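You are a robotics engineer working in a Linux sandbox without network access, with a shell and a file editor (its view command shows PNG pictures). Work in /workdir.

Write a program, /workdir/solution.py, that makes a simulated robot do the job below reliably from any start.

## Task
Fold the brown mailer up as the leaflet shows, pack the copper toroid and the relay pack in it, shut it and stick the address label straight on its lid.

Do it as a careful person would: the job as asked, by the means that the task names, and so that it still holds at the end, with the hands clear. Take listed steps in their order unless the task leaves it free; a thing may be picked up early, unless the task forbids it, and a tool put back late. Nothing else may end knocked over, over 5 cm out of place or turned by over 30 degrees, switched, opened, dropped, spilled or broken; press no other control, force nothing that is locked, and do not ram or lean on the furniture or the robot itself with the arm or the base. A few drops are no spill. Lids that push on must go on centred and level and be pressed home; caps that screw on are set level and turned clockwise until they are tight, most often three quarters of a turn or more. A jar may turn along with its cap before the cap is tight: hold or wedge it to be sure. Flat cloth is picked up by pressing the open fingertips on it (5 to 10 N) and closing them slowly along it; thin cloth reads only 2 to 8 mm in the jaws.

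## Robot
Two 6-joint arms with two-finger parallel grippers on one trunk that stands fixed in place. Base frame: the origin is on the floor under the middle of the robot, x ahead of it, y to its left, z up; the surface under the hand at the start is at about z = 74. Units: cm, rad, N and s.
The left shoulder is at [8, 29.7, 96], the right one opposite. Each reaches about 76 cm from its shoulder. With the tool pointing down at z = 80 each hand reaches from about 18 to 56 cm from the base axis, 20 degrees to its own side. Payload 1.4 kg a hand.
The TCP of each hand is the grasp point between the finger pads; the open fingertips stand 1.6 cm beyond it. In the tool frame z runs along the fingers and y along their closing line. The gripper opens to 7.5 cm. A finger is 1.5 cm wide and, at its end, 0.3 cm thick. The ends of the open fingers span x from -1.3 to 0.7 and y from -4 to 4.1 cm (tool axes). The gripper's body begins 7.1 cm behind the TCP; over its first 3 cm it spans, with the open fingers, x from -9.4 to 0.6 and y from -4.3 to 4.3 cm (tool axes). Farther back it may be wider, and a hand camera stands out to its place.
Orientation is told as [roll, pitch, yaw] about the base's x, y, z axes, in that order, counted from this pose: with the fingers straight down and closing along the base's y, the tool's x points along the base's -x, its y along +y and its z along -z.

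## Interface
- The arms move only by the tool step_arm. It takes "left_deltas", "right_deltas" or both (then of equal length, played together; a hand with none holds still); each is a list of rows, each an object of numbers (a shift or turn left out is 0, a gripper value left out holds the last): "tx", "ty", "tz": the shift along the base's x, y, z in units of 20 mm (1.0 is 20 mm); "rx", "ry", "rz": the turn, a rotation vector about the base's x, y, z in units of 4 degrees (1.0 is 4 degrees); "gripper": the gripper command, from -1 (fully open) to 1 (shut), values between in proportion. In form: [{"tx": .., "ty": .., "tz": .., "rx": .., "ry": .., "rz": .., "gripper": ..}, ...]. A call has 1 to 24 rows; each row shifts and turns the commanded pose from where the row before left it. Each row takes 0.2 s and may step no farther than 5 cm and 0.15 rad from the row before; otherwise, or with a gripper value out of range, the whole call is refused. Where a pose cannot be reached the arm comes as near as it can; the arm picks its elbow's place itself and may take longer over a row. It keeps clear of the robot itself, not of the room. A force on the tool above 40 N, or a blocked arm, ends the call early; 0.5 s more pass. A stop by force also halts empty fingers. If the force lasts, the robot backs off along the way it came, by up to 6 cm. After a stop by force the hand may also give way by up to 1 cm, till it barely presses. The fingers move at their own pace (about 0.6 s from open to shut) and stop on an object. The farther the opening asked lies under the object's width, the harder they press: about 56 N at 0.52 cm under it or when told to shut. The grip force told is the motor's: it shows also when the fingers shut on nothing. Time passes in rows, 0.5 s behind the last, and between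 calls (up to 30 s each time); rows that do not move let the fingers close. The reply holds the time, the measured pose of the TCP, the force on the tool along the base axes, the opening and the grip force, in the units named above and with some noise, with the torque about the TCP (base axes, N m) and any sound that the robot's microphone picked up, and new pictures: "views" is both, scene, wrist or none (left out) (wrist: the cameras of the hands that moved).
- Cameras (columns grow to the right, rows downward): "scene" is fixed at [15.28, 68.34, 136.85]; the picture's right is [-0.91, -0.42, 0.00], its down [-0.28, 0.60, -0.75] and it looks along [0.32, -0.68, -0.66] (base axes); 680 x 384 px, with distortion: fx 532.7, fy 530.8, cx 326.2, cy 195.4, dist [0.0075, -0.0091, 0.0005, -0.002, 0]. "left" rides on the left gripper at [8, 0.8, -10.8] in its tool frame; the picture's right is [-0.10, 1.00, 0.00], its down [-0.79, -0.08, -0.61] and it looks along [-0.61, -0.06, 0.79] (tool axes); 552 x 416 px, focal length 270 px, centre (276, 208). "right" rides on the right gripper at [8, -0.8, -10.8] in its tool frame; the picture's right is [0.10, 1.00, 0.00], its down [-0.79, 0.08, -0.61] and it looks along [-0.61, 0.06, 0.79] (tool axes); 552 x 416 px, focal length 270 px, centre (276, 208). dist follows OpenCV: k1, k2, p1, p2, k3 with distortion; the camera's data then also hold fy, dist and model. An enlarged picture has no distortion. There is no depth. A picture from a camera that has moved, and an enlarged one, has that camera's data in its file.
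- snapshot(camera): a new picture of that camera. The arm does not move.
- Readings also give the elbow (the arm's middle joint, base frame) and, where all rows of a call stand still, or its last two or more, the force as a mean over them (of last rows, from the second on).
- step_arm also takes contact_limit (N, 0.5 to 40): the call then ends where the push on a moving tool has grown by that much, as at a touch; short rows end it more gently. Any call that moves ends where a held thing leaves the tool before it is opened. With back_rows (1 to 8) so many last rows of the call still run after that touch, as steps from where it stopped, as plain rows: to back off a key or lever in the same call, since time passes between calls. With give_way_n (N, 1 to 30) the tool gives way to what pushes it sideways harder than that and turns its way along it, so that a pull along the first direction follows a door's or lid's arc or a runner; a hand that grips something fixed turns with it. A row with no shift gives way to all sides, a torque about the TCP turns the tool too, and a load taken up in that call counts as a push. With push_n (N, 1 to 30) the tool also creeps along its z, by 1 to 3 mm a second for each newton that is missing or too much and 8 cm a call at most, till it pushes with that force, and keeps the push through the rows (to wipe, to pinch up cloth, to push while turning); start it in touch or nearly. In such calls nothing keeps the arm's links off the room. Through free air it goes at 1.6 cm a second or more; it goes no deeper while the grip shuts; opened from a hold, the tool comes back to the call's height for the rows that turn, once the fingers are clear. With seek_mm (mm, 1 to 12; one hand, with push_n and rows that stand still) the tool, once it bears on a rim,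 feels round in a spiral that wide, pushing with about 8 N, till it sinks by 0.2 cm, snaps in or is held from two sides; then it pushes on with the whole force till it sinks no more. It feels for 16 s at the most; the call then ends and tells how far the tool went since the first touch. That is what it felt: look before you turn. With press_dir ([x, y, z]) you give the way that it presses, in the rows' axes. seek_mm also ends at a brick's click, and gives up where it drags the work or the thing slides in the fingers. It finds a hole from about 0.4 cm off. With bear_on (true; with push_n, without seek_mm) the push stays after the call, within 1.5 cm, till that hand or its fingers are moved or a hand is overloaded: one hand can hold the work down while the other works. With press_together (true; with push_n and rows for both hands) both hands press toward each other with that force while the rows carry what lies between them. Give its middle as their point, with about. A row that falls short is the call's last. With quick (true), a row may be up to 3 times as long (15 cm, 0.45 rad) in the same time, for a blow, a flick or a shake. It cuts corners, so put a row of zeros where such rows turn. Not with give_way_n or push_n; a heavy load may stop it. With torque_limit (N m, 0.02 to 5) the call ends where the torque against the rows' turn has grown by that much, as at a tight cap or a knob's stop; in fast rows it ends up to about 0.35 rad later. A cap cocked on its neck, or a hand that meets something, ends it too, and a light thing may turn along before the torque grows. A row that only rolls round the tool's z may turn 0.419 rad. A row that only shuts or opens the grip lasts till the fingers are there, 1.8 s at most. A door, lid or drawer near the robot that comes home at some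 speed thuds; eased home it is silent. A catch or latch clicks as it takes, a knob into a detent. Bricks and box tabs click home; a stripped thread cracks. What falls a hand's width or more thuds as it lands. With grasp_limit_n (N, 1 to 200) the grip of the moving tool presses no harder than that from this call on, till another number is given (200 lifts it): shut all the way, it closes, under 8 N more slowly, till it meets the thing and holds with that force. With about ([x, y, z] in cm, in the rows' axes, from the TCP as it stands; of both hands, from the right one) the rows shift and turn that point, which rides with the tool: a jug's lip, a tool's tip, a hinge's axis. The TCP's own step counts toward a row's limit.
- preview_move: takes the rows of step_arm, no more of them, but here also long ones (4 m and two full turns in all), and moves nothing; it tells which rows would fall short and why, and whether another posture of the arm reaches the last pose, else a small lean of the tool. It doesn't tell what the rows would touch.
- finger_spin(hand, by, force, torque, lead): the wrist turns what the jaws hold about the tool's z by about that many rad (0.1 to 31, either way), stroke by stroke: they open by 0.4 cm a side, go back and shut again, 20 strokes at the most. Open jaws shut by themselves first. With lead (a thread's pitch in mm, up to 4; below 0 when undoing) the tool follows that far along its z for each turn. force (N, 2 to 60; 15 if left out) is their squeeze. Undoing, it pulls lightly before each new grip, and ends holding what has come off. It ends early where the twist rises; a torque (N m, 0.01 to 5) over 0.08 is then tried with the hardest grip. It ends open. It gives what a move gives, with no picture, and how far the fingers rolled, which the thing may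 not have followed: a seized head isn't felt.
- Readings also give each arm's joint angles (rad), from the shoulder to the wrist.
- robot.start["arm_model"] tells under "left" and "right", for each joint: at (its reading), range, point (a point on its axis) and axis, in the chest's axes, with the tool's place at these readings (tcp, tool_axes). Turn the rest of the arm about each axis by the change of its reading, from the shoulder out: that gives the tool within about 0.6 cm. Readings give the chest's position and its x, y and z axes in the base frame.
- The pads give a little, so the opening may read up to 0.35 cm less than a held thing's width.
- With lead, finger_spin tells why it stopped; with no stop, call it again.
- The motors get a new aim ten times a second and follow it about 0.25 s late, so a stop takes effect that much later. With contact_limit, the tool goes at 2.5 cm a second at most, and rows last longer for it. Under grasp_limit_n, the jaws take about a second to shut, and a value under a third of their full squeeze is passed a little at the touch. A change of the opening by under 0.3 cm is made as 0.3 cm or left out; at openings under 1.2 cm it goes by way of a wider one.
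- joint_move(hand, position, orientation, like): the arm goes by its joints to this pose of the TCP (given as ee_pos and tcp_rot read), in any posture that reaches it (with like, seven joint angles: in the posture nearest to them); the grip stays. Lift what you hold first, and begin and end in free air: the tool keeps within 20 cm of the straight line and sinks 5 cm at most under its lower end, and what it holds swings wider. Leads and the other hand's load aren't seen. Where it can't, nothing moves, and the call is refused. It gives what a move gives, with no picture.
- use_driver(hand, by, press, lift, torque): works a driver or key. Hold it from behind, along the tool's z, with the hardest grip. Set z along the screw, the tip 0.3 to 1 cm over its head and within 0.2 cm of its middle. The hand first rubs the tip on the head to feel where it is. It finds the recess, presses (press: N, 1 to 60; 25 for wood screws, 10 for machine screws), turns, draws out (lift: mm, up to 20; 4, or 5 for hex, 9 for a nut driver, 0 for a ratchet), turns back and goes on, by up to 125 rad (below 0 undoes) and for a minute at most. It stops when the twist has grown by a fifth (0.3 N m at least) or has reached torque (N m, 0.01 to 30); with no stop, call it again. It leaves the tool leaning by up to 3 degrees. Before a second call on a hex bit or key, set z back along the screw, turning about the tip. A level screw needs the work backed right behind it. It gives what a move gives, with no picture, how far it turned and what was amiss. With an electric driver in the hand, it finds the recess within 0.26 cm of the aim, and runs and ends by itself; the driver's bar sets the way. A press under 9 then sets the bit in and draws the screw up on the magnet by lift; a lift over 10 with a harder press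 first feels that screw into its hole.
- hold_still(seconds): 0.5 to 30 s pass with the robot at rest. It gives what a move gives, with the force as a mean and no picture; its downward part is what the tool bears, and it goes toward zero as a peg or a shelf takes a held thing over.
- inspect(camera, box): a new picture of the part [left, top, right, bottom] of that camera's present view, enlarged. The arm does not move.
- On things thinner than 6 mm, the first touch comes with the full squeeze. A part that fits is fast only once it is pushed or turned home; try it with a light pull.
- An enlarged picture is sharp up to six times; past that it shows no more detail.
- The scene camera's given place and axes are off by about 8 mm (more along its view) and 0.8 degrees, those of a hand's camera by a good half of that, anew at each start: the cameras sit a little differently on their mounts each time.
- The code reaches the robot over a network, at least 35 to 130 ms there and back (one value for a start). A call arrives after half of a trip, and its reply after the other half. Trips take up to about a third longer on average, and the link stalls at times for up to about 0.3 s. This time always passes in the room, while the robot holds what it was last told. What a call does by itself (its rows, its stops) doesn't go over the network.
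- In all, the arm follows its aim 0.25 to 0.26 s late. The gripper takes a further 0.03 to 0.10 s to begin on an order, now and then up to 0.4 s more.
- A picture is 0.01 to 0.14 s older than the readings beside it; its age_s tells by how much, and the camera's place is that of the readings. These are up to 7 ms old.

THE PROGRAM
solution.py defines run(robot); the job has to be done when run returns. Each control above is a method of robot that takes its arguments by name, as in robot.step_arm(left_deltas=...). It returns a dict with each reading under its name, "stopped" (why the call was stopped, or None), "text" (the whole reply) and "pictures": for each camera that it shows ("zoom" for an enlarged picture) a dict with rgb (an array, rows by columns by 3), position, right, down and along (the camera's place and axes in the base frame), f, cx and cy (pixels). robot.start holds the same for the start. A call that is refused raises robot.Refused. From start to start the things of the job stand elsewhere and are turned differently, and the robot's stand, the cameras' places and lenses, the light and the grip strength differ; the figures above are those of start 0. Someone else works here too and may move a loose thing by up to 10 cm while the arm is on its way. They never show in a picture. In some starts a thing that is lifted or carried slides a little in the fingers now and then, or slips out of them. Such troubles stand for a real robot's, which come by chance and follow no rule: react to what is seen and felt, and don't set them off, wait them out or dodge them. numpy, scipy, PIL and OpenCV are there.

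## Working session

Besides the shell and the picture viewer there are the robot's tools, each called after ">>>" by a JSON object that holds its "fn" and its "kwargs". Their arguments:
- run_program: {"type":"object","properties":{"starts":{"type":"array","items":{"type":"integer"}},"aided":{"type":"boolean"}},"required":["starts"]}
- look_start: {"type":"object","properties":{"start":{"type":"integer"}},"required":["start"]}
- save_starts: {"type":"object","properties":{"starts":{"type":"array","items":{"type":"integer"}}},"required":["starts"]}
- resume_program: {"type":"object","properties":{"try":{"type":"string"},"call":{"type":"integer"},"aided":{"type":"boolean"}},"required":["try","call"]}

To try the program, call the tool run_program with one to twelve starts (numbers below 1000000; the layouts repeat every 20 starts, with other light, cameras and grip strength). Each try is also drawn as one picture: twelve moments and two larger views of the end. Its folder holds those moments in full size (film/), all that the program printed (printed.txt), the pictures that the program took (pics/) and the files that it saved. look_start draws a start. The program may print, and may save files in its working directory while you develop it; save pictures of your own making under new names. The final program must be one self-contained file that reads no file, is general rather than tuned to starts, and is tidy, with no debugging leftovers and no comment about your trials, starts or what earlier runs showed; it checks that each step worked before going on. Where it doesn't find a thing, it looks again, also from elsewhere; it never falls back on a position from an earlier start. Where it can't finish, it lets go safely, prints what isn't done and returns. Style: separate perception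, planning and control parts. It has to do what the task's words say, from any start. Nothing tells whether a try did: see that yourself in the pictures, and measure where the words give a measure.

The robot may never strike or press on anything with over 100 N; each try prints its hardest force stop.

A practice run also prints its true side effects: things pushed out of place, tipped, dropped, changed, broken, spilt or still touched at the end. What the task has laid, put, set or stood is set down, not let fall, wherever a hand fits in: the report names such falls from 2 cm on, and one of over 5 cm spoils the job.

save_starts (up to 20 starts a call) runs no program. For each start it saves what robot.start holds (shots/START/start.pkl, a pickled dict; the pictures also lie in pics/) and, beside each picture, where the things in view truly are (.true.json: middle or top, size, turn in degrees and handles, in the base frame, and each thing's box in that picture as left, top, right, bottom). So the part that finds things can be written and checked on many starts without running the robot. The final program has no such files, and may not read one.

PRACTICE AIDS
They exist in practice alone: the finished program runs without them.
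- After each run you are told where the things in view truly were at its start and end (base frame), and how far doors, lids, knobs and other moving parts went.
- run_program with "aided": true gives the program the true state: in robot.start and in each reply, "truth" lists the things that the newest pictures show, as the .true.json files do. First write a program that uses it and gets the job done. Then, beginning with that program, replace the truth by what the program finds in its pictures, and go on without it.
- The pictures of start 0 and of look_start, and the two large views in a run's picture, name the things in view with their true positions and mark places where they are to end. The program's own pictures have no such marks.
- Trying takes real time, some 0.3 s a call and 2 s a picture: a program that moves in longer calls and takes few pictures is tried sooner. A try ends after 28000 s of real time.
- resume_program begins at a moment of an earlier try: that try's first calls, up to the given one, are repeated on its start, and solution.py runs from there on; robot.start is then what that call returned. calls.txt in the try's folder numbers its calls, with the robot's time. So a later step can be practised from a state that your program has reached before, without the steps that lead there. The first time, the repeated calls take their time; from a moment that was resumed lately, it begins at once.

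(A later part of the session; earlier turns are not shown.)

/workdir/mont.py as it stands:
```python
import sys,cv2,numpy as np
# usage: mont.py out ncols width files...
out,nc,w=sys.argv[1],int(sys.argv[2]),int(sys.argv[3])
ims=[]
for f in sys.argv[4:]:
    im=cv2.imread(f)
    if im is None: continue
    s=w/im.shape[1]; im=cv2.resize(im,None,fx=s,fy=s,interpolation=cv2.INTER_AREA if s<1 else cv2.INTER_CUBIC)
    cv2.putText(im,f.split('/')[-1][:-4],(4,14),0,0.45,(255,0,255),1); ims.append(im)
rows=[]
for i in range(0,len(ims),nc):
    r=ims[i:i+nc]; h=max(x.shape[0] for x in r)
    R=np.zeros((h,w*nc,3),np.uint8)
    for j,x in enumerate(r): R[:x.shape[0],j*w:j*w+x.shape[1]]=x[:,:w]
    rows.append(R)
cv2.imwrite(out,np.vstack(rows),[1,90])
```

```bash
cd /workdir; cat src/36_pushes.py src/40_control.py
```

```text
def _finger_surface():
    """Points over the finger on the tool's +y side, with the jaws shut."""
    points = []
    for back in np.r_[np.arange(0, 3, 0.25), np.arange(3, 7.3, 0.5)]:
        low, high, thickness = finger_section(back)
        points += [(x, y, TIP - back) for x in np.linspace(low, high, 3 + int(2 * (high - low))) for y in (0, thickness)]
    return np.array(points)


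FINGER_SURFACE = _finger_surface()


def leaning(side, back, camera):
    """Tool axes with the wrist so many degrees toward the mailer's right and toward its front."""
    return aimed(Z + X * math.tan(rad(side)) - Y * math.tan(rad(back)), camera)


class Stage:
    """A moment of a push: hinge angles (degrees), the fingertip's spot on the panel, the tool's axes, the force,
    how far the finger stays off the panel, and the opening."""

    def __init__(self, angles, spot, axes, force=0.0, off=0.0, width=0.0):
        self.angles, self.spot, self.axes, self.force, self.off, self.width = angles, vec(*spot), axes, force, off, width

    def toward(self, other, share):
        mix = lambda a, b: a + (b - a) * share
        return Stage({name: mix(angle, other.angles[name]) for name, angle in self.angles.items()},
                     mix(self.spot, other.spot), blend(pose(rotation=self.axes), pose(rotation=other.axes), share)[:3, :3],
                     mix(self.force, other.force), mix(self.off, other.off), mix(self.width, other.width))


class Push:
    """Turns panels by pushing on the outside of one of them with a finger, while the other hand holds the mailer."""

    def __init__(self, hand, panel, angles, stages, returns, holds, finger=0, touched=(), reach_in=4.5):
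        """`returns` are the stages on the way back; `finger` picks one of the open fingers by its side of the tool;
        `touched` are further panels that the fingers may touch; `holds` gives the other hand's choices for a frame."""
        self.hand, self.panel, self.rest, self.stages, self.returns = hand, panel, angles, stages, returns
        self.holds, self.finger, self.touched, self.hold, self.reach_in = holds, finger, [panel, *touched], None, reach_in

    def tip(self, stage):
        return vec(0, self.finger * stage.width / 2, TIP)

    def angles(self, stage):
        return {**self.rest, **{name: rad(angle) for name, angle in stage.angles.items()}}

    def normal(self, stage):
        return panel_poses(self.angles(stage))[self.panel][:3, 2]

    def step(self, stage, more=0.0):
        """The step at which the finger lies against the panel, by its tip or by its face."""
        panel = panel_poses(self.angles(stage))[self.panel]
        tool = placed(stage.axes, apply(panel, vec(*stage.spot, 0)), self.tip(stage))
        sides = [self.finger] if stage.width else (-1, 1)
        surface = np.vstack([(FINGER_SURFACE + Y * stage.width / 2) * [1, side, 1] for side in sides])
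        local = apply(inv(panel) @ tool, surface)
        through = np.where(inside_polygon(PANELS[self.panel][3], local), local[:, 2], -np.inf)
        first = np.argmax(through)
        return Step(pose(-panel[:3, 2] * (through[first] + stage.off)) @ tool, stage.width,
                    panel[:3, 2] * (stage.force + more), surface[first])

    def between(self, a, b, stride=0.9):
        """The stages after a up to b, one for each row."""
        stages = (a, a.toward(b, 0.5), b)
        tools = [self.step(stage).target for stage in stages]
        tips = [apply(tool, self.tip(stage)) for tool, stage in zip(tools, stages)]
        count = math.ceil(max(np.linalg.norm(np.diff(tips, axis=0), axis=1).sum() / stride, gap(tools[0], tools[2])[1] / 0.07, 1))
        return [a.toward(b, (i + 1) / count) for i in range(count)]

    def drawn_back(self, stage, share=1.0):
        return self.step(stage).target @ pose(-Z * self.reach_in * share)

    def fits(self, room, frame, _):
        """Whether both hands have room with the mailer in this frame; chooses the holding hand's pose."""
        stages = self.stages[:1] + [a.toward(b, share) for a, b in zip(self.stages, self.stages[1:]) for share in (0.5, 1)]
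        stroke = [self.step(stage) for stage in stages]
        ends = [Step(self.drawn_back(stage), stage.width) for stage in (self.stages[0], self.returns[-1])]
        if not room.allows(self.hand, [step.within(frame) for step in stroke + ends], None):
            return False
        states = [self.angles(stage) for stage in stages]
        others = [name for name in PANEL_NAMES if name not in self.touched]
        for state, step in zip(states, stroke):
            postures = room.postures(self.hand, frame @ step.target, step.width)
            if (card_gap(postures, standing_card(frame, [state], self.touched), slice(None)) < 0.2
                    or card_gap(postures, standing_card(frame, [state], others), slice(FINGER_BALLS, None)) < 0.3):
                return False
        self.hold = choose_hold(room, OTHER[self.hand], frame, self.holds(frame), stroke + ends, states)
        return self.hold is not None


class Swing(Push):
    """Turns a panel that is gripped by its faces; the stages give the tool's axes in the flat blank."""

    def step(self, stage, more=0.0):
        panel = panel_poses(self.angles(stage))[self.panel]
        return Step(panel @ placed(stage.axes, vec(*stage.spot, CARD / 2), (0, 0, TIP)), stage.width)


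def pressing(hand, points):
    return lambda frame: presses(hand, points, frame)


def among(holds):
    return lambda _: holds


def card_gap(postures, card, balls):
    """Least distance from some of a hand's balls to these points of card."""
    return (cKDTree(card).query(postures.centres[balls])[0] - postures.radii[balls]).min() if len(card) else np.inf


def back_wall_pushes(angles, start, end, hands=HANDS):
    """The ways to lift the back wall over by the side edge of the tuck."""
    for lean, back in ((48, 20), (48, 35), (48, 45)):
        for hand in hands:
            s = SIDES[hand]
            stage = lambda wall, force, off=0.0: Stage(
                {"back": wall, "lid": 9 * force, "tuck": 2 * force}, (5.6 * s, 21),
                leaning(s * lean, np.interp(wall, [20, 80], [back, 0]), -Y), force, off)
            stages = [stage(start, 0, 0 if start < 20 else 1.5)]
            stages += [stage(wall, 0.9) for wall in np.linspace(start + 12, end, math.ceil((end - start) / 30))]
            anchors = [(-7 * s, -2), (-7.8 * s, -3)] if start < 20 else [(-u * s, -2.5) for u in (12, 13.5, 16.5)]
            yield Push(hand, "tuck", angles, stages, [stage(0.56 * end, 0, 0.8)], pressing(OTHER[hand], anchors))


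def ear_pushes(name, angles, end=150):
    """The ways to sweep an ear round until it nearly lies on its wall."""
    hand, wall = name.split()[:2]
    s, start = SIDES[hand], deg(angles[name])
    if wall == "front":
        spot, ways = (11.9 * s, -6.7), [(42, (12, 10, 5, 0), (0,) * 4), (42, (8, 5, 0, 0), (15, 15, 10, 0)), (38, (3, 0, 0, -5), (0,) * 4)]
    else:
        spot, ways = (11.9 * s, 6.6), [(50, (0, 22, 34, 30), (100, 100, 95, 20)), (46, (0, 15, 26, 24), (90, 90, 60, 5))]
    for side, *courses in ways:
        def stage(ear, force, off=0.0):
            back, turn = (np.interp(ear, [10, 45, 90, 135], course) for course in courses)
            return Stage({name: ear, wall: 78 + 6 * force * math.cos(rad(ear))}, spot,
                         leaning(s * side, back, s * heading(rad(-s * turn))), force, off)
        stages = [stage(start, 0, 1.2)] + [stage(ear, np.interp(ear, [30, 90], [2.2, 1.6]))
                                           for ear in np.linspace(start + 25, end, math.ceil((end - start) / 32))]
        yield Push(hand, name, angles, stages, [stage(115, 0), stage(0.55 * end, 0, 0.7)],
                   pressing(OTHER[hand], [(-u * s, -0.5) for u in (0, 2, 4, 6)]))


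def roll_pushes(side, angles):
    """The ways to raise a side wall and curl its strip over the ears, ending with a finger on either side of it."""
    s = SIDES[side]
    names = [side + part for part in (" outer", " top", " inner")]
    for back in (25, 18):
        def stage(wall, top, inner, reach, lean, force, width=0.0):
            return Stage(dict(zip(names, (wall, top, inner))), (s * (15.11 + reach), np.interp(wall, [15, 70], [-2.2, 0])),
                         leaning(s * lean, np.interp(wall, [20, 90], [5, back]), -Y), force, 0, width)
        stages = [stage(5, 4, 3, 4.4, 52, 0), stage(15, 12, 6, 4.2, 48, 0.7), stage(40, 22, 10, 3.6, 32, 0.7),
                  stage(65, 22, 10, 3.6, 15, 0.7), stage(88, 24, 10, 3.6, 5, 0.8), stage(92, 48, 12, 3.6, 0, 1.6, 3.0),
                  stage(91, 76, 12, 3.8, 0, 1.6, 5.8), stage(90, 96, 20, 4.0, 0, 1.6, 5.2),
                  stage(90, 96, 48, 4.2, 0, 1.6, 3.8), stage(90, 90, 70, 4.2, 0, 1.6, 2.4)]
        yield Push(side, names[2], {**angles, "front": rad(89)}, stages, stages[-1:], among(front_grips(OTHER[side], angles)), s,
                   names[:2] + [side + " front ear", side + " back ear"])


def across(side, slant):
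    """Tool axes for gripping a panel by its faces, with the wrist toward the blank's back and so far to one side."""
    return aimed(Y * math.cos(rad(slant)) + SIDES[side] * X * math.sin(rad(slant)), SIDES[side] * X - Y)


def tuck_grips(hand, angles, then):
    """Holds on the flat tuck's side edge, which take the lid from some hinge angles to others."""
    flats = [placed(across(hand, slant), vec(5.6 * SIDES[hand], 20.8, CARD / 2), (0, 0, TIP)) for slant in (79, 85)]
    return [Grip(panel_poses(then)["tuck"] @ flat, ("tuck",), panel_poses(angles)["tuck"] @ flat, 1, 3.4) for flat in flats]


def leaned(angles, lean):
    """The hinge angles once the lid has been taken to a slope in degrees, with the back wall giving its share."""
    wall = angles["back"] + 0.35 * (rad(lean) - slope(angles, "lid"))
    return {**angles, "back": wall, "lid": rad(lean) - wall}


def swing(hand, name, angles, spot, axes, course, holds):
    """Grips a panel and takes it through a course of slopes for the lid and angles for itself; the last is its rest."""
    def stage(state, width=0):
        lid = leaned(angles, state[0])
        return Stage({"back": deg(lid["back"]), "lid": deg(lid["lid"]), name: state[1]}, spot, axes, 0, 0, width)
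    return Swing(hand, name, angles, [stage(course[0], 5.5)] + [stage(state) for state in course[:-1]],
                 [stage(course[-1]), stage(course[-1], 2.5)], among(holds), touched=["lid", "tuck", hand + " wing"])


def wing_swings(side, angles):
    """The ways to crease a wing while the other hand holds the lid upright."""
    name = side + " wing"
    for end in (149, 144, 138):
        course = [(88, angle) for angle in (deg(angles[name]), 75, end, 92)]
        for slant in (35, 32):
            yield swing(side, name, angles, (11.7 * SIDES[side], 15.3), across(side, slant), course,
                        tuck_grips(OTHER[side], angles, leaned(angles, 88)))


def tuck_swings(angles):
    """The ways to crease the tuck while the lid stands open."""
    now = deg(slope(angles, "lid"))
    for end, lean in ((108, 72), (108, 64), (108, 57), (100, 57), (92, 57)):
        course = [(now, deg(angles["tuck"])), ((now + lean) / 2, 50), (lean, end), (now, 0.6 * end)]
        for slant in (78, 70):
            for hand, s in SIDES.items():
                yield swing(hand, "tuck", angles, (4.8 * s, 21.2), across(hand, slant), course,
                            front_grips(OTHER[hand], angles) + ridge_presses(OTHER[hand]))


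def lid_pushes(angles, end=40):
    """The ways to set the back wall upright and bend the lid forward until the wings are between the side walls."""
    for lean, back in ((52, -12), (58, -12), (58, -4)):
        for hand, s in SIDES.items():
            stage = lambda wall, lid, force, off=0.0: Stage({"back": wall, "lid": lid}, (-s, 16.8),
                                                            leaning(s * lean, np.interp(wall + lid, [65, 100], [back, 0]), -Y), force, off)
            stages = [stage(deg(angles["back"]), deg(angles["lid"]), 0, 1.5), stage(78, 6, 1.8), stage(90, 12, 2.2), stage(92, 26, 2), stage(92, end, 1.6)]
            yield Push(hand, "lid", angles, stages, [stage(86, 0.5 * end, 0, 0.8)], among(ridge_presses(OTHER[hand])), touched=["tuck"])


def shut_pushes(angles):
    """The ways to lead the tuck in behind the front wall with one finger, ending with the other on the lid."""
    start = [deg(angles[name]) for name in ("back", "lid", "tuck")]
    for lean in (22, 32, 12):
        for hand, s in SIDES.items():
            axes = leaning(s * lean, 11, s * X)
            stage = lambda state, force, off=0.0: Stage(dict(zip(("back", "lid", "tuck"), state)), (2 * s, 22.2), axes, force, off, 5.2)
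            stages = [stage(start, 0, 1.5), stage((86, max(start[1], 42), 85), 2), stage((86, 57, 104), 2.5), stage((86, 68, 106), 2.5)]
            yield Push(hand, "tuck", angles, stages, stages[-1:], among(ridge_presses(OTHER[hand])), int(np.sign(-axes[1, 1])), ["lid", "front"])
# ---------------------------------------------------------------- control

JOINT_SLACK = rad([0.06, 0.07, 0.08, 0.15, 0.15, 0.4])
JOINT_FRICTION = rad([0.4, 1.2, 1.0, 0.75, 0.8, 0.8])  # how far each joint trails its command
JOINT_DELAY = vec(0, 0, 0, 0.9, 0.9, 0.8)  # rows by which the wrist follows later than the arm


class Arm:
    """One arm: turns true tool poses into commands, with its errors and friction allowed for."""

    def __init__(self, start, hand, belief):
        self.hand, self.belief = hand, belief
        self.kinematics = Kinematics(start, hand)
        self.drive, self.trim, self.lead, self.q = np.zeros(6), np.zeros(6), np.zeros(6), None
        self.friction = np.array([JOINT_FRICTION, JOINT_FRICTION])
        self.width = OPEN
        self.read(start)
        self.command = self.reading
        self.aim = self.sent = self.q
        self.nominal_mount = self.mount = inv(self.reading) @ Picture(start["pictures"][hand], hand).read

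    def read(self, reply):
        self.reading, self.q_before = read_pose(reply, self.hand), self.q
        self.q = self.kinematics.solve(self.reading, self.kinematics.angles(reply))[0]
        self.opening = reply[self.hand + "_grip_width"]

    def forget_command(self):
        self.command, self.aim = self.reading, self.q

    def basis(self, q):
        return error_basis(self.kinematics, q, self.drive)

    def true_pose(self, q):
        return twisted(self.kinematics.chain(q)[0], self.belief.arm_error(self.hand, self.basis(q)))

    @property
    def tool(self):
        return self.true_pose(self.q)

    @property
    def goal(self):
        return self.true_pose(self.aim)

    @property
    def miss(self):
        """How far the fingertips are from their aim."""
        tips = [[0, s * self.width / 2, TIP] for s in (-1, 1)]
        read, aimed = (apply(self.kinematics.chain(q)[0], tips) for q in (self.q, self.aim))
        return np.linalg.norm(read - aimed, axis=1).max()

    def joints_for(self, target, seed):
        """Joint readings at which the tool is truly at the target, and the miss in cm."""
        q = seed
        for _ in range(2):
            error = self.belief.arm_error(self.hand, self.basis(q))
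            q, miss = self.kinematics.solve(twisted(target, -error), q)
        return q, miss

    def learn_friction(self):
        """After a move in free air: takes each joint's lag as its friction in that direction."""
        lag = (self.sent - self.q) * np.sign(self.drive)
        moved = (np.abs(self.drive) > 0.99) & (np.abs(self.q - self.q_before) > rad(0.15))
        side, joint = (self.drive > 0).astype(int)[moved], np.flatnonzero(moved)
        self.friction[side, joint] = np.clip(lag[moved], 0.2 * JOINT_FRICTION[moved], 2 * JOINT_FRICTION[moved])

    def correct(self):
        """Sets the leads so that the next row takes out what is left of the last move's error."""
        error = self.aim - self.q
        off = np.abs(error) > JOINT_SLACK
        onward = off & (error * self.drive > 0)
        self.trim = np.where(onward, np.clip(self.trim + 0.9 * error, -JOINT_FRICTION * 1.5, JOINT_FRICTION * 1.5),
                             np.where(off, 0, self.trim))
        self.drive = np.where(off, np.sign(error), self.drive)

    def rows(self, path):
        """The commands for a list of steps, and one more in which the wrist comes to rest."""
        angles = [self.aim]
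        for step in path:
            q, miss = self.joints_for(step.target, angles[-1])
            if miss > 0.3:
                raise Trouble(f"out of the {self.hand} arm's reach")
            angles.append(q)
        moves = np.diff(angles + angles[-1:] * 2, axis=0)
        ahead = JOINT_DELAY * (moves[:-1] + moves[1:]) / 2
        ahead[0] += JOINT_DELAY * moves[0] / 2
        rows = []
        for step, q, extra in zip(path + path[-1:], angles[1:] + angles[-1:], ahead):
            self.width = self.width if step.width is None else step.width
            rows.append(self.row(q, step.force, step.at, extra))
        return rows

    def row(self, q, force=None, at=None, ahead=0.0):
        """The next command on the way to these joint angles, while pushing with a force."""
        lead = np.zeros(6) if force is None else self.kinematics.lead(q, force, at)
        drive = np.clip(self.drive + (q - self.aim + 0.2 * (lead - self.lead)) / rad(0.05), -1, 1)
        self.trim = np.where(drive * self.drive > 0, self.trim, 0) * np.exp(-np.abs(q - self.aim) / rad(15))
        self.drive, self.aim, self.lead = drive, q, lead
        q = q + 0.8 * drive * np.where(drive > 0, self.friction[1], self.friction[0]) + self.trim + lead + ahead
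        self.sent = q
        target = self.kinematics.chain(np.clip(q, *(self.kinematics.limits + [0.004, -0.004]).T))[0]
        distance, angle = gap(self.command, target)
        target = blend(self.command, target, min(1.0, 4.9 / max(distance, 1e-9), 0.148 / max(angle, 1e-9)))
        shift = (target[:3, 3] - self.command[:3, 3]) / 2
        turn = deg(rotvec(target[:3, :3] @ self.command[:3, :3].T)) / 4
        self.command = target
        row = dict(zip(("tx", "ty", "tz", "rx", "ry", "rz"), map(float, np.r_[shift, turn])))
        row["gripper"] = float(np.clip(1 - 2 * self.width / OPEN, -1, 1))
        return row


class Rig:
    """The robot: both arms and the cameras."""

    def __init__(self, robot):
        self.robot, self.belief = robot, Belief()
        self.arms = {hand: Arm(robot.start, hand, self.belief) for hand in HANDS}
        self.room = Room({hand: arm.kinematics for hand, arm in self.arms.items()}, self.belief)
        self.reply, self.clicks = robot.start, 0

    def send(self, rows, **options):
        """One call; returns the number of rows that were played."""
        self.reply = self.robot.step_arm(**{hand + "_deltas": r for hand, r in rows.items()}, **options)
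        for arm in self.arms.values():
            arm.read(self.reply)
        self.clicks += "click" in str(self.reply.get("heard"))
        if "out of reach" in self.reply["text"]:
            raise Trouble("a move fell short")
        stop = self.reply["stopped"]
        if not stop:
            return len(next(iter(rows.values())))
        print("stopped:", stop)
        for hand in rows:
            self.arms[hand].forget_command()
        if "left the tool" not in stop:
            raise Trouble("a hand was stopped")
        row = re.search(r"row (\d+)", stop)
        return int(row[1]) if row else 1

    def play(self, paths, **options):
        """Plays lists of steps, one for each hand, together."""
        first, count = 0, max(map(len, paths.values()))
        while first < count:
            part = range(first, min(first + 23, count))
            played = self.send({hand: self.arms[hand].rows([path[min(i, len(path) - 1)] for i in part])
                                for hand, path in paths.items()}, **options)
            first += min(played, len(part)) if not self.reply["stopped"] else max(1, min(played, len(part)) - 1)

    def line(self, start, end, speed=2.5, **step):
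        distance, angle = gap(start, end)
        count = max(1, math.ceil(max(distance / speed, angle / min(0.1, speed * 0.06))))
        return [Step(blend(start, end, (i + 1) / count), **step) for i in range(count)]

    def go(self, speed=2.5, width=None, force=None, rest=0, **targets):
        """Straight moves of one or both hands."""
        self.play({hand: self.line(self.arms[hand].goal, target, speed, width=width, force=force)
                   + [Step(target, width, force)] * rest for hand, target in targets.items()})

    def follow(self, route, widths):
        """Moves through a list of joint angles for each hand, at the greatest allowed pace."""
        paths = {hand: [] for hand in HANDS}
        for start, end in zip(route, route[1:]):
            for stage in sweep(self.room, start, end, 3.5, 0.11):
                for hand in HANDS:
                    paths[hand].append(Step(stage[hand], widths.get(hand)))
        moved = [hand for hand in HANDS if hand in widths or any(np.any(way[hand] != route[0][hand]) for way in route)]
        self.play({hand: paths[hand] for hand in moved})

    def travel(self, widths=None, **targets):
        """Takes one or both hands through free air to these poses."""
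        card = apply(self.belief.box, mailer_points(self.belief.angles))
        jaws = {hand: (widths or {}).get(hand, arm.width) for hand, arm in self.arms.items()}
        route = plan_route(self.room, {hand: arm.goal for hand, arm in self.arms.items()}, targets, jaws, card)
        self.follow(route, widths or {})

    def settle(self, *hands, within=0.08, tries=4):
        """In free air: corrects the hands until their fingertips are where they were sent."""
        for attempt in range(tries):
            arms = [self.arms[hand] for hand in hands if self.arms[hand].miss > within]
            if not arms:
                break
            for arm in arms:
                if attempt:
                    arm.correct()
                else:
                    arm.learn_friction()
                    arm.trim = np.zeros(6)
            self.send({arm.hand: [arm.row(arm.aim) for _ in range(2)] for arm in arms})

    def wrap_picture(self, data, source):
        picture = Picture(data, source)
        if source != "scene":
            arm = self.arms[source]
            picture.tool, picture.basis, picture.mount = arm.reading, arm.basis(arm.q), arm.mount
        self.belief.place_camera(picture)
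        return picture

    def picture(self, source, box=None):
        if box is None:
            return self.wrap_picture(self.robot.snapshot(camera=source)["pictures"][source], source)
        reply = self.robot.inspect(camera=source, box=[int(v) for v in box])
        return self.wrap_picture(reply["pictures"]["zoom"], source)
```

```bash
cd /workdir; cat src/50_folding.py exp/dev.py exp/skills.py; cat exp/e47.py exp/e51.py
```

```text
# ---------------------------------------------------------------- control: working on the card


class Bench:
    """Both hands at work on the mailer."""

    def __init__(self, rig):
        self.rig, self.belief, self.room, self.arms = rig, rig.belief, rig.room, rig.arms
        self.holding = {}

    def play(self, frame, options=None, **paths):
        self.rig.play({hand: [step.within(frame) for step in path] for hand, path in paths.items()}, **options or {})

    def nudged(self, shift, turn):
        """Notes that the mailer may have slid by so many cm and degrees."""
        self.belief.loosen("box", [shift, shift, 0, 0, 0, rad(turn)])

    def look(self, *hands):
        for hand in hands:
            self.belief.hand_moved(hand)
        return fit_mailer(self.belief, [self.rig.picture(hand) for hand in hands], (20, 12, 8, 5, 3, 3))

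    def choose(self, ways, name):
        frame = self.belief.box
        card = standing_card(frame, [self.belief.angles], family(name))
        plan = next((way for way in ways if way.fits(self.room, frame, card)), None)
        if plan is None:
            raise Trouble(f"no room to fold the {name}")
        return plan

    def drag(self, goal):
        """Slides the blank to a new place."""
        start, card = self.belief.box, standing_card(np.eye(4), [self.belief.angles])
        plan = next((way for way in drags(start, goal, self.belief.angles) if way.fits(self.room, card)), None)
        if plan is None:
            raise Trouble("no room to slide the mailer")
        at = lambda hand, share: plan.tool(hand, plan.holds[hand], share)
        self.rig.travel(dict.fromkeys(HANDS, 0), **{hand: raised(plan.holds[hand], 1.5) for hand in HANDS})
        ways = {hand: at(hand, 1)[:3, 3] - at(hand, 0)[:3, 3] for hand in HANDS}
        count = math.ceil(max(np.linalg.norm(way) for way in ways.values()) / 0.9)
        pulls = {hand: 3 * way / max(np.linalg.norm(way), 1) - Z * plan.PRESS for hand, way in ways.items()}
        self.rig.play({hand: touch_down(plan.holds[hand], plan.PRESS) + [
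            Step(at(hand, (i + 1) / count), force=pulls[hand]) for i in range(count)] for hand in HANDS})
        lags = lambda: {hand: (apply(at(hand, 1), [0, 0, TIP]) - self.tip(hand, np.eye(4))) * [1, 1, 0] for hand in HANDS}
        pulls = {hand: pulls[hand] + 2 * lag for hand, lag in lags().items()}
        self.rig.play({hand: [Step(at(hand, 1), force=pulls[hand])] * 2 for hand in HANDS})
        lag = np.mean(list(lags().values()), 0)
        self.let_go(*HANDS)
        self.belief.mean[self.belief.part["box"][[0, 1, 5]]] = [*(goal[:2, 3] - lag[:2]), math.atan2(goal[1, 0], goal[0, 0])]
        self.nudged(0.6, 3)
        self.look(*HANDS)

    def tip(self, hand, frame, own=(0, 0, TIP)):
        """Where a point of the tool is, in the mailer's frame."""
        return apply(inv(frame) @ self.arms[hand].tool, own)

    def stand_on(self, plan, frame, start, at):
        """Touches down gently; returns the press to ask for so that the force read comes to the plan's."""
        gentle = plan.PRESS - 7
        self.play(frame, **{plan.hand: touch_down(start, gentle, at)})
        return float(np.clip(plan.PRESS + gentle - self.rig.reply[plan.hand + "_wrist_force"][2], gentle, plan.PRESS + 2))

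    def catch_edge(self, plan, frame):
        """Levels the two fingertips by trial until shutting them catches a flat edge; returns the tool's pose."""
        hand, tilt = plan.hand, rad(-0.7)
        self.rig.go(speed=1, **{hand: frame @ raised(plan.start(0, tilt), 0.7)})
        self.rig.settle(hand, within=0.06)
        press = self.stand_on(plan, frame, plan.start(0, tilt), plan.middle)
        opened = self.tip(hand, frame)
        for _ in range(8):
            step = lambda width: Step(plan.start(0, tilt), width, -Z * press, plan.middle)
            self.play(frame, dict(grasp_limit_n=13), **{hand: [step(6.0)] * 5})
            drift = (self.tip(hand, frame) - opened) @ plan.edge.out
            print('   tilt %.1f w %.2f f %.1f drift %.2f' % (deg(tilt), self.arms[hand].opening, self.rig.reply[hand + '_finger_force'], drift), self.rig.reply[hand + '_wrist_force'],
                  self.tip(hand, frame, plan.catching)[2].round(2), self.tip(hand, frame, plan.standing)[2].round(2))
            if self.arms[hand].opening > 6.55:
                break
            tilt += rad(0.6 if drift > 0 else -0.9)
            self.play(frame, **{hand: [step(OPEN)] * 2})
        return plan.start(0, tilt), press

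    def pinch(self, plan):
        """Raises a panel's edge with one hand."""
        hand, name, other = plan.hand, plan.edge.name, OTHER[plan.hand]
        self.rig.travel({hand: OPEN}, **{hand: self.belief.box @ raised(plan.start(0), 3.5), other: rest_pose(other)})
        self.look(hand)
        frame, angle = self.belief.box, max(slope(self.belief.angles, name), 0)
        rolls = np.linspace(0, plan.roll, math.ceil(plan.roll / rad(2.5)) + 1)
        if angle < rad(4):
            start, press = self.catch_edge(plan, frame)
            path = plan.rolling(start, rolls[1:], press + 2)
        else:
            start = plan.start(angle, rad(0.7))
            self.rig.go(speed=1, **{hand: frame @ raised(start, 0.7)})
            press = self.stand_on(plan, frame, start, plan.standing)
            path = plan.rolling(start, [0, 0, 0], press) + plan.rolling(start, rolls, press + 2)
        self.play(frame, dict(grasp_limit_n=13), **{hand: path})
        self.note("rolled", plan, frame)
        self.open_pinch(hand, frame, path[-1])
        self.belief.expect(name, deg(self.belief.angles[name]) + 8, 8)
        self.look(hand)

    def fold_over(self, plan, end, dwell=0):
        """Pushes a raised panel over to an angle, so that its crease takes a set."""
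        hand, holder, edge, frame = plan.hand, OTHER[plan.hand], plan.edge, self.belief.box
        start = self.belief.angles[edge.name]
        depth = min(plan.DEPTH, edge.length * math.sin(start) - 0.4)
        self.rig.travel(dict.fromkeys(HANDS, 0), **{hand: frame @ plan.tool(start, -1.5, 1.0), holder: frame @ plan.hold.approach})
        path = [Step(plan.tool(start, depth * k, beyond)) for k, beyond in ((0, 0.9), (1, 0.9), (1, 0.7), (1, 0.4), (1, 0.1))]
        path += [Step(plan.tool(start, depth), force=-edge.out * push) for push in (1.5, 3)]
        self.play(frame, **{hand: path, holder: plan.hold.taking()})
        self.holding[holder] = (frame, plan.hold)
        angles = np.r_[np.arange(deg(start) + 5, 55, 5), np.arange(max(60, deg(start) + 5), end, 9), end]
        extra = 0.0
        for part in np.split(angles, np.searchsorted(angles, [65, 100, 130])):
            path = [Step(plan.tool(rad(a), depth), force=edge.direction(rad(a + 90)) * edge.moment / (edge.length - depth)
                         - edge.out * (np.interp(a, [30, 70], [3, 0]) + extra * math.sin(rad(a))) - Z * np.interp(a, [140, 175], [0, 5]))
                    for a in part]
            if path:
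                self.play(frame, **{hand: path})
                lag = self.tip(hand, frame, plan.corner) - apply(path[-1].target, plan.corner)
                extra += 1.5 * (lag @ edge.out) * (part[-1] > 80)
                print('   at', part[-1], 'lag', lag @ edge.out, lag[2], {AB(AL(n)): v for n, v in peek(self.rig, edge.hinge, 12).items() if abs(v) > 1.5})
        if dwell:
            self.rig.robot.hold_still(seconds=dwell)
        self.note("folded", plan, frame)
        path = [Step(plan.tool(rad(a), depth)) for a in np.arange(end - 14, 75, -14)]
        self.play(frame, **{hand: path + [Step(pose(edge.out * 0.5 * k + Z * 0.9 * k) @ path[-1].target) for k in (1, 2, 3)]})
        self.nudged(0.2, 1)
        self.belief.expect(edge.name, 0.56 * end, 7)

    def take_hold(self, holder, hold, widths=None, **goals):
        """Brings the holding hand to its hold, unless it is there already; the other hand goes to its goal."""
        widths = dict(widths or {})
        there = holder in self.holding and gap(self.holding[holder][1].tool, hold.tool)[0] < 0.1
        self.release(*goals, *[] if there else [holder])
        if not there:
            widths[holder], goals[holder] = hold.width, self.belief.box @ hold.approach
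        if goals:
            self.rig.travel(widths, **goals)
        if not there:
            self.look(*goals)
            self.play(self.belief.box, **{holder: hold.taking()})
            self.holding[holder] = (self.belief.box, hold)

    def release(self, *hands):
        """Takes these hands off the mailer, if they hold it."""
        held = {hand: self.holding.pop(hand) for hand in hands if hand in self.holding}
        if held:
            self.rig.play({hand: [step.within(frame) for step in hold.leaving()] for hand, (frame, hold) in held.items()})

    def reach_in(self, plan):
        first = plan.stages[0]
        self.play(self.belief.box, **{plan.hand: [Step(plan.drawn_back(first, share)) for share in (0.75, 0.5, 0.3, 0.15, 0, 0)]})

    def push(self, plan, dwell=0):
        first = plan.stages[0]
        self.take_hold(OTHER[plan.hand], plan.hold, {plan.hand: first.width}, **{plan.hand: self.belief.box @ plan.drawn_back(first)})
        self.reach_in(plan)
        self.sweep(plan)
        self.come_back(plan, dwell)

    def swing(self, plan, dwell):
        """Creases a panel by gripping it and turning it about its hinge."""
        hand, (first, gripped) = plan.hand, plan.stages[:2]
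        self.take_hold(OTHER[hand], plan.hold, {hand: first.width}, **{hand: self.belief.box @ plan.drawn_back(first)})
        self.reach_in(plan)
        self.play(self.belief.box, **{hand: [plan.step(gripped)] * 4})
        print("openings", [arm.opening for arm in self.arms.values()])
        self.note("gripped", plan, None)
        self.sweep(plan, 1, feedback=False)
        self.come_back(plan, dwell)
        self.release(OTHER[hand])
        self.nudged(0.5, 2)

    def roll(self, side):
        """Raises a side wall, rolls its strip over the ears and presses the tab home."""
        plan, holder, s = self.choose(roll_pushes(side, self.belief.angles), side + " outer"), OTHER[side], SIDES[side]
        axes, grip = plan.stages[0].axes, plan.hold
        under = lambda out, height=0.0: placed(axes, vec(s * (19.2 + out), -2.2, 0.95 + height), tip_corner(axes, -Z))
        self.take_hold(holder, grip, {side: 0}, **{side: self.belief.box @ under(3.5, 2)})
        frame = self.belief.box
        self.play(frame, **{holder: [Step(grip.at(grip.start, rad(tilt))) for tilt in (3, 7, 11, 15, 18, 18)],
                            side: [Step(under(3.5, height)) for height in (1.5, 1, 0.6, 0.3, 0.1, 0)]})
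        self.rig.settle(side, within=0.15, tries=2)
        self.play(frame, **{side: [Step(under(out)) for out in (2.6, 1.7, 0.8, 0)]})
        self.note("under", plan, frame)
        lowering = [Step(grip.at(grip.start + (rad(89) - grip.start) * k, rad(18) * (1 - k))) for k in (0.2, 0.4, 0.6, 0.8, 1)]
        self.play(frame, **{holder: lowering + [Step(grip.tool, force=grip.force)],
                            side: [plan.step(stage) for stage in plan.between(*plan.stages[:2], 0.7)]})
        self.sweep(plan, 1, feedback=False)
        self.seat_tab(side, frame, plan.stages[-1].axes)
        self.release(holder)
        self.nudged(0.4, 1.5)
        for name in (" outer", " top", " inner", " front ear", " back ear"):
            self.belief.expect(side + name, 89.5, 1)
        self.belief.expect("front", 88, 3)

    def seat_tab(self, side, frame, axes):
        """Squeezes a rolled wall and strokes it downward until its tab clicks."""
        astride, clicks = lambda z: placed(axes, vec(SIDES[side] * 8.4, 0, z), (0, 0, TIP)), self.rig.clicks
        self.play(frame, **{side: [Step(astride(1.6), 1.7)] * 2 + [Step(astride(1.9), 0)] * 4})
        for squeeze in (6, 7.5, 5):
            self.play(frame, dict(grasp_limit_n=squeeze), **{side: [Step(astride(1.9), 0)] * 6})
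            print("light", self.arms[side].opening, self.rig.reply[side + "_finger_force"], self.tip(side, frame))
            self.play(frame, **{side: [Step(astride(z), 0, -Z * squeeze * k) for z, k in ((1.6, 0.3), (1.3, 0.6), (1, 0.9), (0.7, 1.2), (0.7, 1.2))]})
            print("stroked", self.arms[side].opening, self.rig.reply[side + "_finger_force"], self.tip(side, frame), self.rig.clicks - clicks, self.rig.reply[side + "_wrist_force"])
            self.play(frame, dict(grasp_limit_n=200), **{side: [Step(astride(1.2), 0)] + [Step(astride(1.2), 1.6)] * 3})
            if self.rig.clicks > clicks:
                break
            self.play(frame, **{side: [Step(astride(1.9), 1.6)] * 2 + [Step(astride(1.9), 0)] * 4})
        self.play(frame, **{side: [Step(astride(1.4) @ pose(-Z * back), 3) for back in (0, 1, 3, 5, 7)]})
        if self.rig.clicks == clicks:
            raise Trouble(f"the {side} wall's tab did not click")

    def get_under_lid(self, pinch, push):
        """One hand lifts the flat back wall a little by its ear, and the other slips a finger under the tuck."""
        self.rig.travel({pinch.hand: OPEN, push.hand: 0}, **{pinch.hand: self.belief.box @ raised(pinch.start(0), 3.5),
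                                                             push.hand: self.belief.box @ push.drawn_back(push.stages[0])})
        self.look(*HANDS)
        frame = self.belief.box
        start, press = self.catch_edge(pinch, frame)
        path = pinch.rolling(start, rad([0, 2, 4, 6, 8]), press + 2)
        self.play(frame, dict(grasp_limit_n=13), **{pinch.hand: path})
        self.reach_in(push)
        held = self.arms[pinch.hand].opening > 6.3
        self.note("under", push, frame)
        self.open_pinch(pinch.hand, frame, path[-1])
        return held

    def open_pinch(self, hand, frame, last):
        self.play(frame, dict(grasp_limit_n=200), **{hand: [Step(last.target, OPEN, last.force * k, last.at) for k in (1, 1, 0.5, 0)]
                                                     + [Step(raised(last.target, z)) for z in (0.5, 1.5, 3)]})
        self.nudged(0.4, 2)

    def sweep(self, plan, first=0, feedback=True):
        """Carries out a push from one of its stages on; the holding hand stays down."""
        hand, frame = plan.hand, self.belief.box
        more = 0.0
        for a, b in zip(plan.stages[first:], plan.stages[first + 1:]):
            stages = plan.between(a, b)
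            for _ in range(3):
                path = [plan.step(stage, more) for stage in stages]
                self.play(frame, **{hand: path})
                lag = apply(path[-1].target, plan.tip(b)) - self.tip(hand, frame, plan.tip(b))
                more, stages = np.clip(more + 1.2 * feedback * lag @ plan.normal(b), -1, 5), [b]
                if abs(lag @ plan.normal(b)) < 0.45 or not feedback:
                    break
            print('   at', [round(a) for a in b.angles.values()], 'lag', lag, 'more %.1f' % more, {AB(AL(n)): round(v) for n, v in peek(self.rig, (0, 3, 6), 16).items() if AL(n) in list(b.angles) + ['back', 'lid']})

    def come_back(self, plan, dwell):
        """Lets the crease take its set, and follows the panel back."""
        hand, frame = plan.hand, self.belief.box
        if dwell:
            self.rig.robot.hold_still(seconds=dwell)
        self.note("pushed", plan, frame)
        stages = plan.stages[-1:] + plan.returns
        self.play(frame, **{hand: [plan.step(stage) for a, b in zip(stages, stages[1:]) for stage in plan.between(a, b, 2.0)]
                                  + [Step(plan.drawn_back(stages[-1], share)) for share in (0, 0.2, 0.5, 1)]})
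        self.nudged(0.2, 1)
        for name, angle in stages[-1].angles.items():
            if abs(rad(angle) - self.belief.angles[name]) > rad(3):
                self.belief.expect(name, angle, 8)

    def let_go(self, *hands, height=3):
        goals = {hand: self.arms[hand].goal for hand in hands}
        self.rig.play({hand: [Step(goal, force=-Z * press) for press in (5, 0)] + [Step(raised(goal, z)) for z in (0.5, 1.5, height)]
                       for hand, goal in goals.items()})

    def crease(self, name, end, dwell=0):
        for _ in range(5):
            if self.belief.angles[name] > rad(16):
                break
            self.pinch(self.choose(pinches(name), name))
        else:
            raise Trouble(f"the {name} did not come up")
        plan = self.choose(folds(name), name)
        self.fold_over(plan, end, dwell)
        self.release(OTHER[plan.hand])
        self.look(*HANDS)

    def note(self, *_):
        pass
import pickle,time,os
np.set_printoptions(precision=2,suppress=True,linewidth=200)
def down(p,yaw=0,pitch=0,roll=0):
    return pose(p,rot(Z*rad(yaw))@rot(Y*rad(pitch))@rot(X*rad(roll))@TOOL_DOWN)
class Spy:
    """counts calls, keeps the newest truth"""
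    def __init__(s,robot,n=0): s.r=robot; s.n=n; s.start=robot.start; s.Refused=robot.Refused; s.truth={}; s.eat(robot.start)
    def eat(s,r):
        s.fresh={t['name'].replace('brown mailer ',''):t for t in (r.get('truth') or [])}; s.truth.update(s.fresh)
    def __getattr__(s,name):
        def f(**k):
            s.n+=1; r=getattr(s.r,name)(**k); s.eat(r)
            for l in r['text'].split('\n'):
                if name not in('inspect','snapshot') and l.strip() and not l.startswith(('time','left_','right_','chest','truth','picture','stops so far','left joints','right joints')): print('   [%d] %s'%(s.n,l[:260]))
            return r
        return f
def state_of(rig):
    return dict(n=rig.robot.n,mean=rig.belief.mean,cov=rig.belief.cov,start=rig.first,arms={h:{k:v for k,v in a.__dict__.items() if k not in('belief','kinematics')} for h,a in rig.arms.items()},extra=getattr(rig,'extra',{}))
def checkpoint(rig,name):
    pickle.dump(state_of(rig),open(name+'.pkl','wb')); print('CHECKPOINT',name,'call',rig.robot.n)
def make_rig(robot,path=None):
    if path is None:
        rig=Rig(Spy(robot)); rig.first={k:v for k,v in robot.start.items()}; return rig
    st=pickle.load(open('/workdir/runs/'+path+'.pkl','rb')); spy=Spy(robot,st['n']); spy.start=st['start']
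    rig=Rig(spy); rig.first=st['start']; rig.belief.mean=st['mean']; rig.belief.cov=st['cov']; rig.extra=st['extra']
    for h,a in rig.arms.items(): a.__dict__.update(st['arms'][h])
    return rig
def overlay(rig,p,name):
    im=cv2.cvtColor(p.rgb,cv2.COLOR_RGB2BGR).copy(); poses=OUTLINE.placed(rig.belief)[0]
    for t,(_,_,_,c) in zip(poses,PANELS.values()):
        cv2.polylines(im,[(p.project(apply(t,c))*16).astype('i4')],True,(0,255,0),1,cv2.LINE_AA,4)
    cv2.imwrite(name+'.png',im)
def true_box(rig):
    m=rig.robot.truth['brown mailer']; return pose(m['centre'][:2]+[74],rot(Z*rad(m['yaw'])))
SHOT=[0]
def shot(rig,tag='',at=(0,3,3),r=17,hands=()):
    if 'sc' not in rig.__dict__: rig.sc=rig.wrap_picture(rig.first['pictures']['scene'],'scene')
    c=apply(rig.belief.box,at); u=rig.sc.project(c); w=r*rig.sc.f/np.linalg.norm(c-rig.sc.pose[:3,3]); S=rig.sc.size
    p=rig.picture('scene',[max(0,u[0]-w*1.4),max(0,u[1]-w*.8),min(S[0],u[0]+w*1.4),min(S[1],u[1]+w*.8)])
    SHOT[0]+=1; cv2.imwrite('s%02d_%s.png'%(SHOT[0],tag),p.rgb[...,::-1]); fr=dict(rig.robot.fresh)
    for h in hands:
        q=rig.picture(h); cv2.imwrite('s%02d_%s_%s.png'%(SHOT[0],tag,h),q.rgb[...,::-1]); fr.update(rig.robot.fresh)
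    m=fr.get('brown mailer',{}); ab=lambda n:''.join(w[0] for w in n.split()) if n not in('lid',) else n
    print(SHOT[0],tag,m.get('centre'),m.get('yaw'),m.get('tilt'),' '.join('%s=%d'%(ab(n),t['now']) for n,t in sorted(fr.items()) if 'now' in t and abs(t['now'])>.6))
    return p
def terr(rig,h):
    a=rig.arms[h]; return np.r_[a.tool[:3,3]-a.goal[:3,3],deg(rotvec(a.tool[:3,:3]@a.goal[:3,:3].T))]
def calibrate_dev(rig):
    m=rig.robot.truth['brown mailer']; c=np.array(m['centre']); rig.belief.set_flat(c,rad(m['yaw']),.1)
    rig.go(left=down([32,40,96]),right=down([32,-40,96]))
    for h,s in SIDES.items():
        arm=rig.arms[h]; rig.go(**{h:down([36,-s*30,92])})
        p=rig.picture(h,[166,135,386,235]); mt=find_fingertips(p,arm.nominal_mount); print(h,'mount shift',(mt@inv(arm.nominal_mount))[:3,3]); arm.mount=mt
        for d,yaw,pitch,roll in [([5,-10,14],0,0,0),([3,-4,10],50,-25,0),([0,0,10],-20,-25,20),([0,-4,9],30,0,-25),([3,-9,8],80,-10,0),([3,0,8],0,-20,0)]:
            rig.go(**{h:down(c+[d[0],s*d[1],d[2]],s*yaw,pitch,s*roll)},rest=2); rig.belief.hand_moved(h)
            e=terr(rig,h); p=rig.picture(h); t0=arm.tool; n=fit_mailer(rig.belief,[p]); print(h,n,'track',e,'innov',arm.tool[:3,3]-t0[:3,3],deg(gap(arm.tool,t0)[1]).round(2))
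        overlay(rig,p,'cal_'+h); rig.go(**{h:down([32,-s*35,94])})
    p=rig.picture('scene'); print('scene',fit_mailer(rig.belief,[p],(10,6,4,3,3))); overlay(rig,p,'cal_scene'); print(rig.belief.mean[rig.belief.part['box']])

def tp(rig,p,yaw=0,pitch=0,roll=0,at=(0,0,TIP),M=None):
    """tool pose with its point `at` on box-frame point p; yaw 0 = camera toward the front wall; pitch<0: points toward -x_tool side; """
    M=rig.belief.box if M is None else M
    R=M[:3,:3]@rot(Z*rad(90))@down(0,yaw,pitch,roll)[:3,:3]
    return pose(apply(M,p)-R@np.array(at,float),R)
def tipin(rig,h,at=(0,0,TIP),M=None):
    return apply(inv(rig.belief.box if M is None else M)@rig.arms[h].tool,at)

def peek(rig,at=(0,0,2),r=12):
    """true angles only"""
    if 'sc' not in rig.__dict__: rig.sc=rig.wrap_picture(rig.first['pictures']['scene'],'scene')
    c=apply(rig.belief.box,at); u=rig.sc.project(c); w=r*rig.sc.f/np.linalg.norm(c-rig.sc.pose[:3,3]); S=rig.sc.size
    rig.robot.inspect(camera='scene',box=[int(v) for v in (max(0,u[0]-w*1.4),max(0,u[1]-w*.8),min(S[0],u[0]+w*1.4),min(S[1],u[1]+w*.8))])
    return {n:t['now'] for n,t in rig.robot.fresh.items() if 'now' in t}
AL=lambda n:n.replace(' wall top',' top').replace(' lid wing',' wing').replace(' wall','').replace(' flap','')
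AB=lambda n:''.join(w[0] for w in n.replace('wing','g').split()) if ' ' in n else n
class Dev(Bench):
    cheat=True
    def look(s,*hands,tag='look'):
        rig=s.rig; pics=[]; fr={}
        for h in hands:
            rig.belief.hand_moved(h); pics.append(rig.picture(h)); fr.update(rig.robot.fresh)
        SHOT[0]+=1
        pickle.dump(dict(pics=[{k:v for k,v in p.__dict__.items() if k not in('smooth','warmth')} for p in pics],mean=rig.belief.mean,cov=rig.belief.cov,truth=fr),open('k%02d_%s.pkl'%(SHOT[0],tag),'wb'))
        T={AL(n):t['now'] for n,t in fr.items() if 'now' in t}
        if s.cheat:
            m=fr.get('brown mailer'); i=rig.belief.part['box']; b=rig.belief.mean[i]
            if m and (np.linalg.norm(b[:2]-m['centre'][:2])>.6 or abs(wrap(b[5]-rad(m['yaw'])))>rad(3)):
                print('   CHEAT box',b[:2],deg(b[5]).round(1)); rig.belief.mean[i[[0,1,5]]]=[*m['centre'][:2],rad(m['yaw'])]
            for n,v in T.items():
                if n in HINGES and abs(v-deg(rig.belief.angles[n]))>1: rig.belief.expect(n,v,1)
        n=fit_mailer(rig.belief,pics,(20,12,8,5,3,3))
        for p in pics: overlay(rig,p,'s%02d_%s_%s'%(SHOT[0],tag,p.source))
        m=fr.get('brown mailer',{}); b=rig.belief.mean[rig.belief.part['box']]; A=rig.belief.angles
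        print(SHOT[0],tag,'n',n,'box %.2f %.2f %.1f'%(b[0],b[1],deg(b[5])),'true',m.get('centre'),m.get('yaw'),m.get('tilt'),' '.join('%s=%d/%d'%(AB(n),v,deg(A.get(n,9))) for n,v in sorted(T.items()) if abs(v)>.6 or abs(A.get(n,9))>.02),'t',rig.reply['time'])
        return n
    def truth(s,tag='',at=(0,3,3),r=17,hands=()):
        rig=s.rig; shot(rig,tag,at,r,hands); T={AL(n):t['now'] for n,t in rig.robot.fresh.items() if 'now' in t}
        for n,v in T.items():
            if n in HINGES and abs(v-deg(rig.belief.angles[n]))>1: rig.belief.expect(n,v,1)
        return T
    def note(s,tag,plan,frame):
        if not hasattr(plan,'edge'): return s.truth(tag)
        T={AL(n):v for n,v in peek(s.rig,plan.edge.hinge,7).items()}
        print('  ',tag,plan.edge.name,plan.hand,'true',T.get(plan.edge.name),'w',s.arms[plan.hand].opening,'roll',deg(getattr(plan,'roll',0)).round(),'up',-plan.axes[:,2], 'hold',None if getattr(plan,'hold',None) is None else apply(plan.hold.tool,[0,0,TIP]))
def moved(b,x,y,yaw): b.drag(pose((x,y,74),rot(Z*rad(yaw))))
def raise_(b,name):
    for _ in range(5):
        if b.belief.angles[name]>rad(16): return
        b.pinch(b.choose(pinches(name),name))
def run(robot):
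    rig=make_rig(robot,'081_start14/left_rolled'); b=Dev(rig); A=lambda:rig.belief.angles
    print({k:round(deg(v)) for k,v in A().items()})
    for side in HANDS:
        b.swing(b.choose(wing_swings(side,A()),side+' wing'),25); b.look(*HANDS); checkpoint(rig,side+'_wing')
    b.swing(b.choose(tuck_swings(A()),'tuck'),15); b.look(*HANDS); checkpoint(rig,'tuck'); b.truth('end')
def run(robot):
    rig=make_rig(robot,'086_start14/tuck'); b=Dev(rig); A=lambda:rig.belief.angles
    b.truth('start')
    plan=b.choose(lid_pushes(A()),'lid'); first=plan.stages[0]; hand=plan.hand; s=SIDES[hand]
    b.take_hold(OTHER[hand], plan.hold, {hand: 0}, **{hand: b.belief.box @ plan.drawn_back(first)})
    F=b.belief.box; print(hand,'holder tip',b.tip(OTHER[hand],F),apply(plan.hold.tool,[0,0,TIP]),rig.reply[OTHER[hand]+'_wrist_force']); b.truth('held')
    b.reach_in(plan); all_=plan.stages
    for i in range(len(all_)-1):
        plan.stages=all_[i:i+2]; b.sweep(plan); b.truth('lid%d'%i)
    checkpoint(rig,'lid40')
    b.release(OTHER[hand]); b.truth('released')
    last=all_[-1]
    for lid in (55,70,80):
        nxt=Stage({'back':92,'lid':lid},last.spot,last.axes,1.4)
        path=[plan.step(st) for st in plan.between(last,nxt)]
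        for p in path: p.force=p.force-Z*1.0
        b.play(F,**{hand:path}); last=nxt; print(b.tip(hand,F)-apply(path[-1].target,[0,0,TIP])); b.truth('lid_%d'%lid)
    robot.hold_still(seconds=15); rig.robot.n+=1
    back=Stage({'back':90,'lid':40},last.spot,last.axes,0,1.5)
    b.play(F,**{hand:[plan.step(st) for st in plan.between(last,back,2)]+[Step(plan.drawn_back(back))]*2})
    b.truth('after'); b.look(*HANDS); checkpoint(rig,'lid')
```

```bash
cd /workdir; ls runs/087_start14 runs/087_start14/film; cat runs/087_start14/printed.txt | cut -c1-260 | head -50; python3 mont.py v/a.jpg 2 700 runs/087_start14/s01*.png runs/087_start14/s02*.png runs/087_start14/s03*.png runs/087_start14/s04*.png
```

```text
runs/087_start14:
calls.txt
film
film.png
k02_look.pkl
k13_look.pkl
lid.pkl
lid40.pkl
pics
printed.txt
s01_start.png
s02_look_left.png
s02_look_right.png
s03_held.png
s04_lid0.png
s05_lid1.png
s06_lid2.png
s07_lid3.png
s08_released.png
s09_lid_55.png
s10_lid_70.png
s11_lid_80.png
s12_after.png
s13_look_left.png
s13_look_right.png
solution.py

runs/087_start14/film:
00_538s.png
01_538s.png
02_577s.png
03_577s.png
04_577s.png
05_577s.png
06_608s.png
07_608s.png
08_608s.png
09_608s.png
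10_632s.png
11_632s.png
1 start [36.0, -0.1, 74.1] -91.0 0 fw=89 lbe=89 llw=85 lwt=82 lid=1 rbe=89 riw=93 rlw=87 row=89 rwt=85 tf=54
2 look n 115 box 35.84 -0.25 -91.2 true [36.0, -0.1, 74.1] -91.0 0 back=69/68 front=89/88 lbe=89/89 lg=85/85 lid=1/1 rbe=89/89 ri=93/93 ro=89/88 rt=85/85 rg=87/87 tuck=54/54 t 590.7
left holder tip [ 7.89 -2.47  6.28] [ 7.84 -2.3   6.16] [0.8, -1.2, 14.5]
3 held [36.0, 0.0, 74.1] -91.0 0 bw=69 fw=89 lbe=89 llw=85 lid=1 rbe=90 riw=90 rlw=87 row=90 rwt=89 tf=54
   at [78, 6] lag [ 0.15 -0.04  0.79] more 0.1 {'lid': 12, 'back': 72}
4 lid0 [35.7, 0.2, 74.3] -89.0 1 bw=72 fw=89 lbe=89 llw=85 lid=11 rbe=90 riw=89 rlw=87 row=90 rwt=89 tf=54
   at [90, 12] lag [0.08 0.84 0.87] more -1.0 {'lid': 4, 'back': 72}
5 lid1 [25.5, -4.1, 83.7] 139.0 98 bw=72 fw=89 lbe=89 llw=85 lid=3 rbe=89 riw=89 rlw=87 row=89 rwt=89 tf=54
   at [92, 26] lag [0.22 1.14 1.24] more -1.0 {'lid': 4, 'back': 72}
6 lid2 [25.5, -4.1, 83.7] 139.0 98 bw=72 fw=89 lbe=89 llw=85 lid=3 rbe=89 riw=89 rlw=87 row=89 rwt=89 tf=54
   at [92, 40] lag [0.18 0.7  0.98] more -1.0 {'back': 72, 'lid': 4}
7 lid3 [25.5, -4.1, 83.7] 139.0 98 bw=72 fw=89 lbe=89 llw=85 lid=3 rbe=89 riw=89 rlw=87 row=89 rwt=89 tf=54
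CHECKPOINT lid40 call 367
8 released [25.5, -4.1, 83.7] 139.0 98 bw=72 fw=89 lbe=89 liw=97 llw=85 low=89 lwt=82 lid=3 rlw=87 rwt=89 tf=54
[-0.67 -0.77 -1.37]
9 lid_55 [25.5, -4.1, 83.7] 139.0 98 bw=72 fw=89 lbe=89 liw=97 llw=85 low=89 lwt=82 lid=3 rlw=87 rwt=89 tf=54
[-0.64 -0.69 -1.17]
10 lid_70 [25.5, -4.1, 83.7] 139.0 98 bw=72 fw=89 lbe=89 liw=97 llw=85 low=89 lwt=82 lid=3 rbe=89 rlw=87 tf=54
[-0.74 -0.57 -1.19]
11 lid_80 [25.5, -4.1, 83.7] 139.0 98 bw=72 fw=89 lbe=89 liw=97 llw=85 low=89 lwt=82 lid=3 rbe=89 rlw=87 tf=54
12 after [25.5, -4.1, 83.7] 139.0 98 bw=72 fw=89 lbe=89 liw=97 llw=85 low=89 lwt=82 lid=3 rlw=87 rwt=89 tf=54
   CHEAT box [35.84 -0.25] -91.2
13 look n 0 box 25.50 -4.10 139.0 true [25.5, -4.1, 83.7] 139.0 98 back=72/72 front=89/88 lbe=89/89 li=97/97 lo=89/88 lt=82/81 lg=85/85 lid=3/3 rt=89/89 rg=87/87 tuck=54/54 t 631.4
CHECKPOINT lid call 380
```

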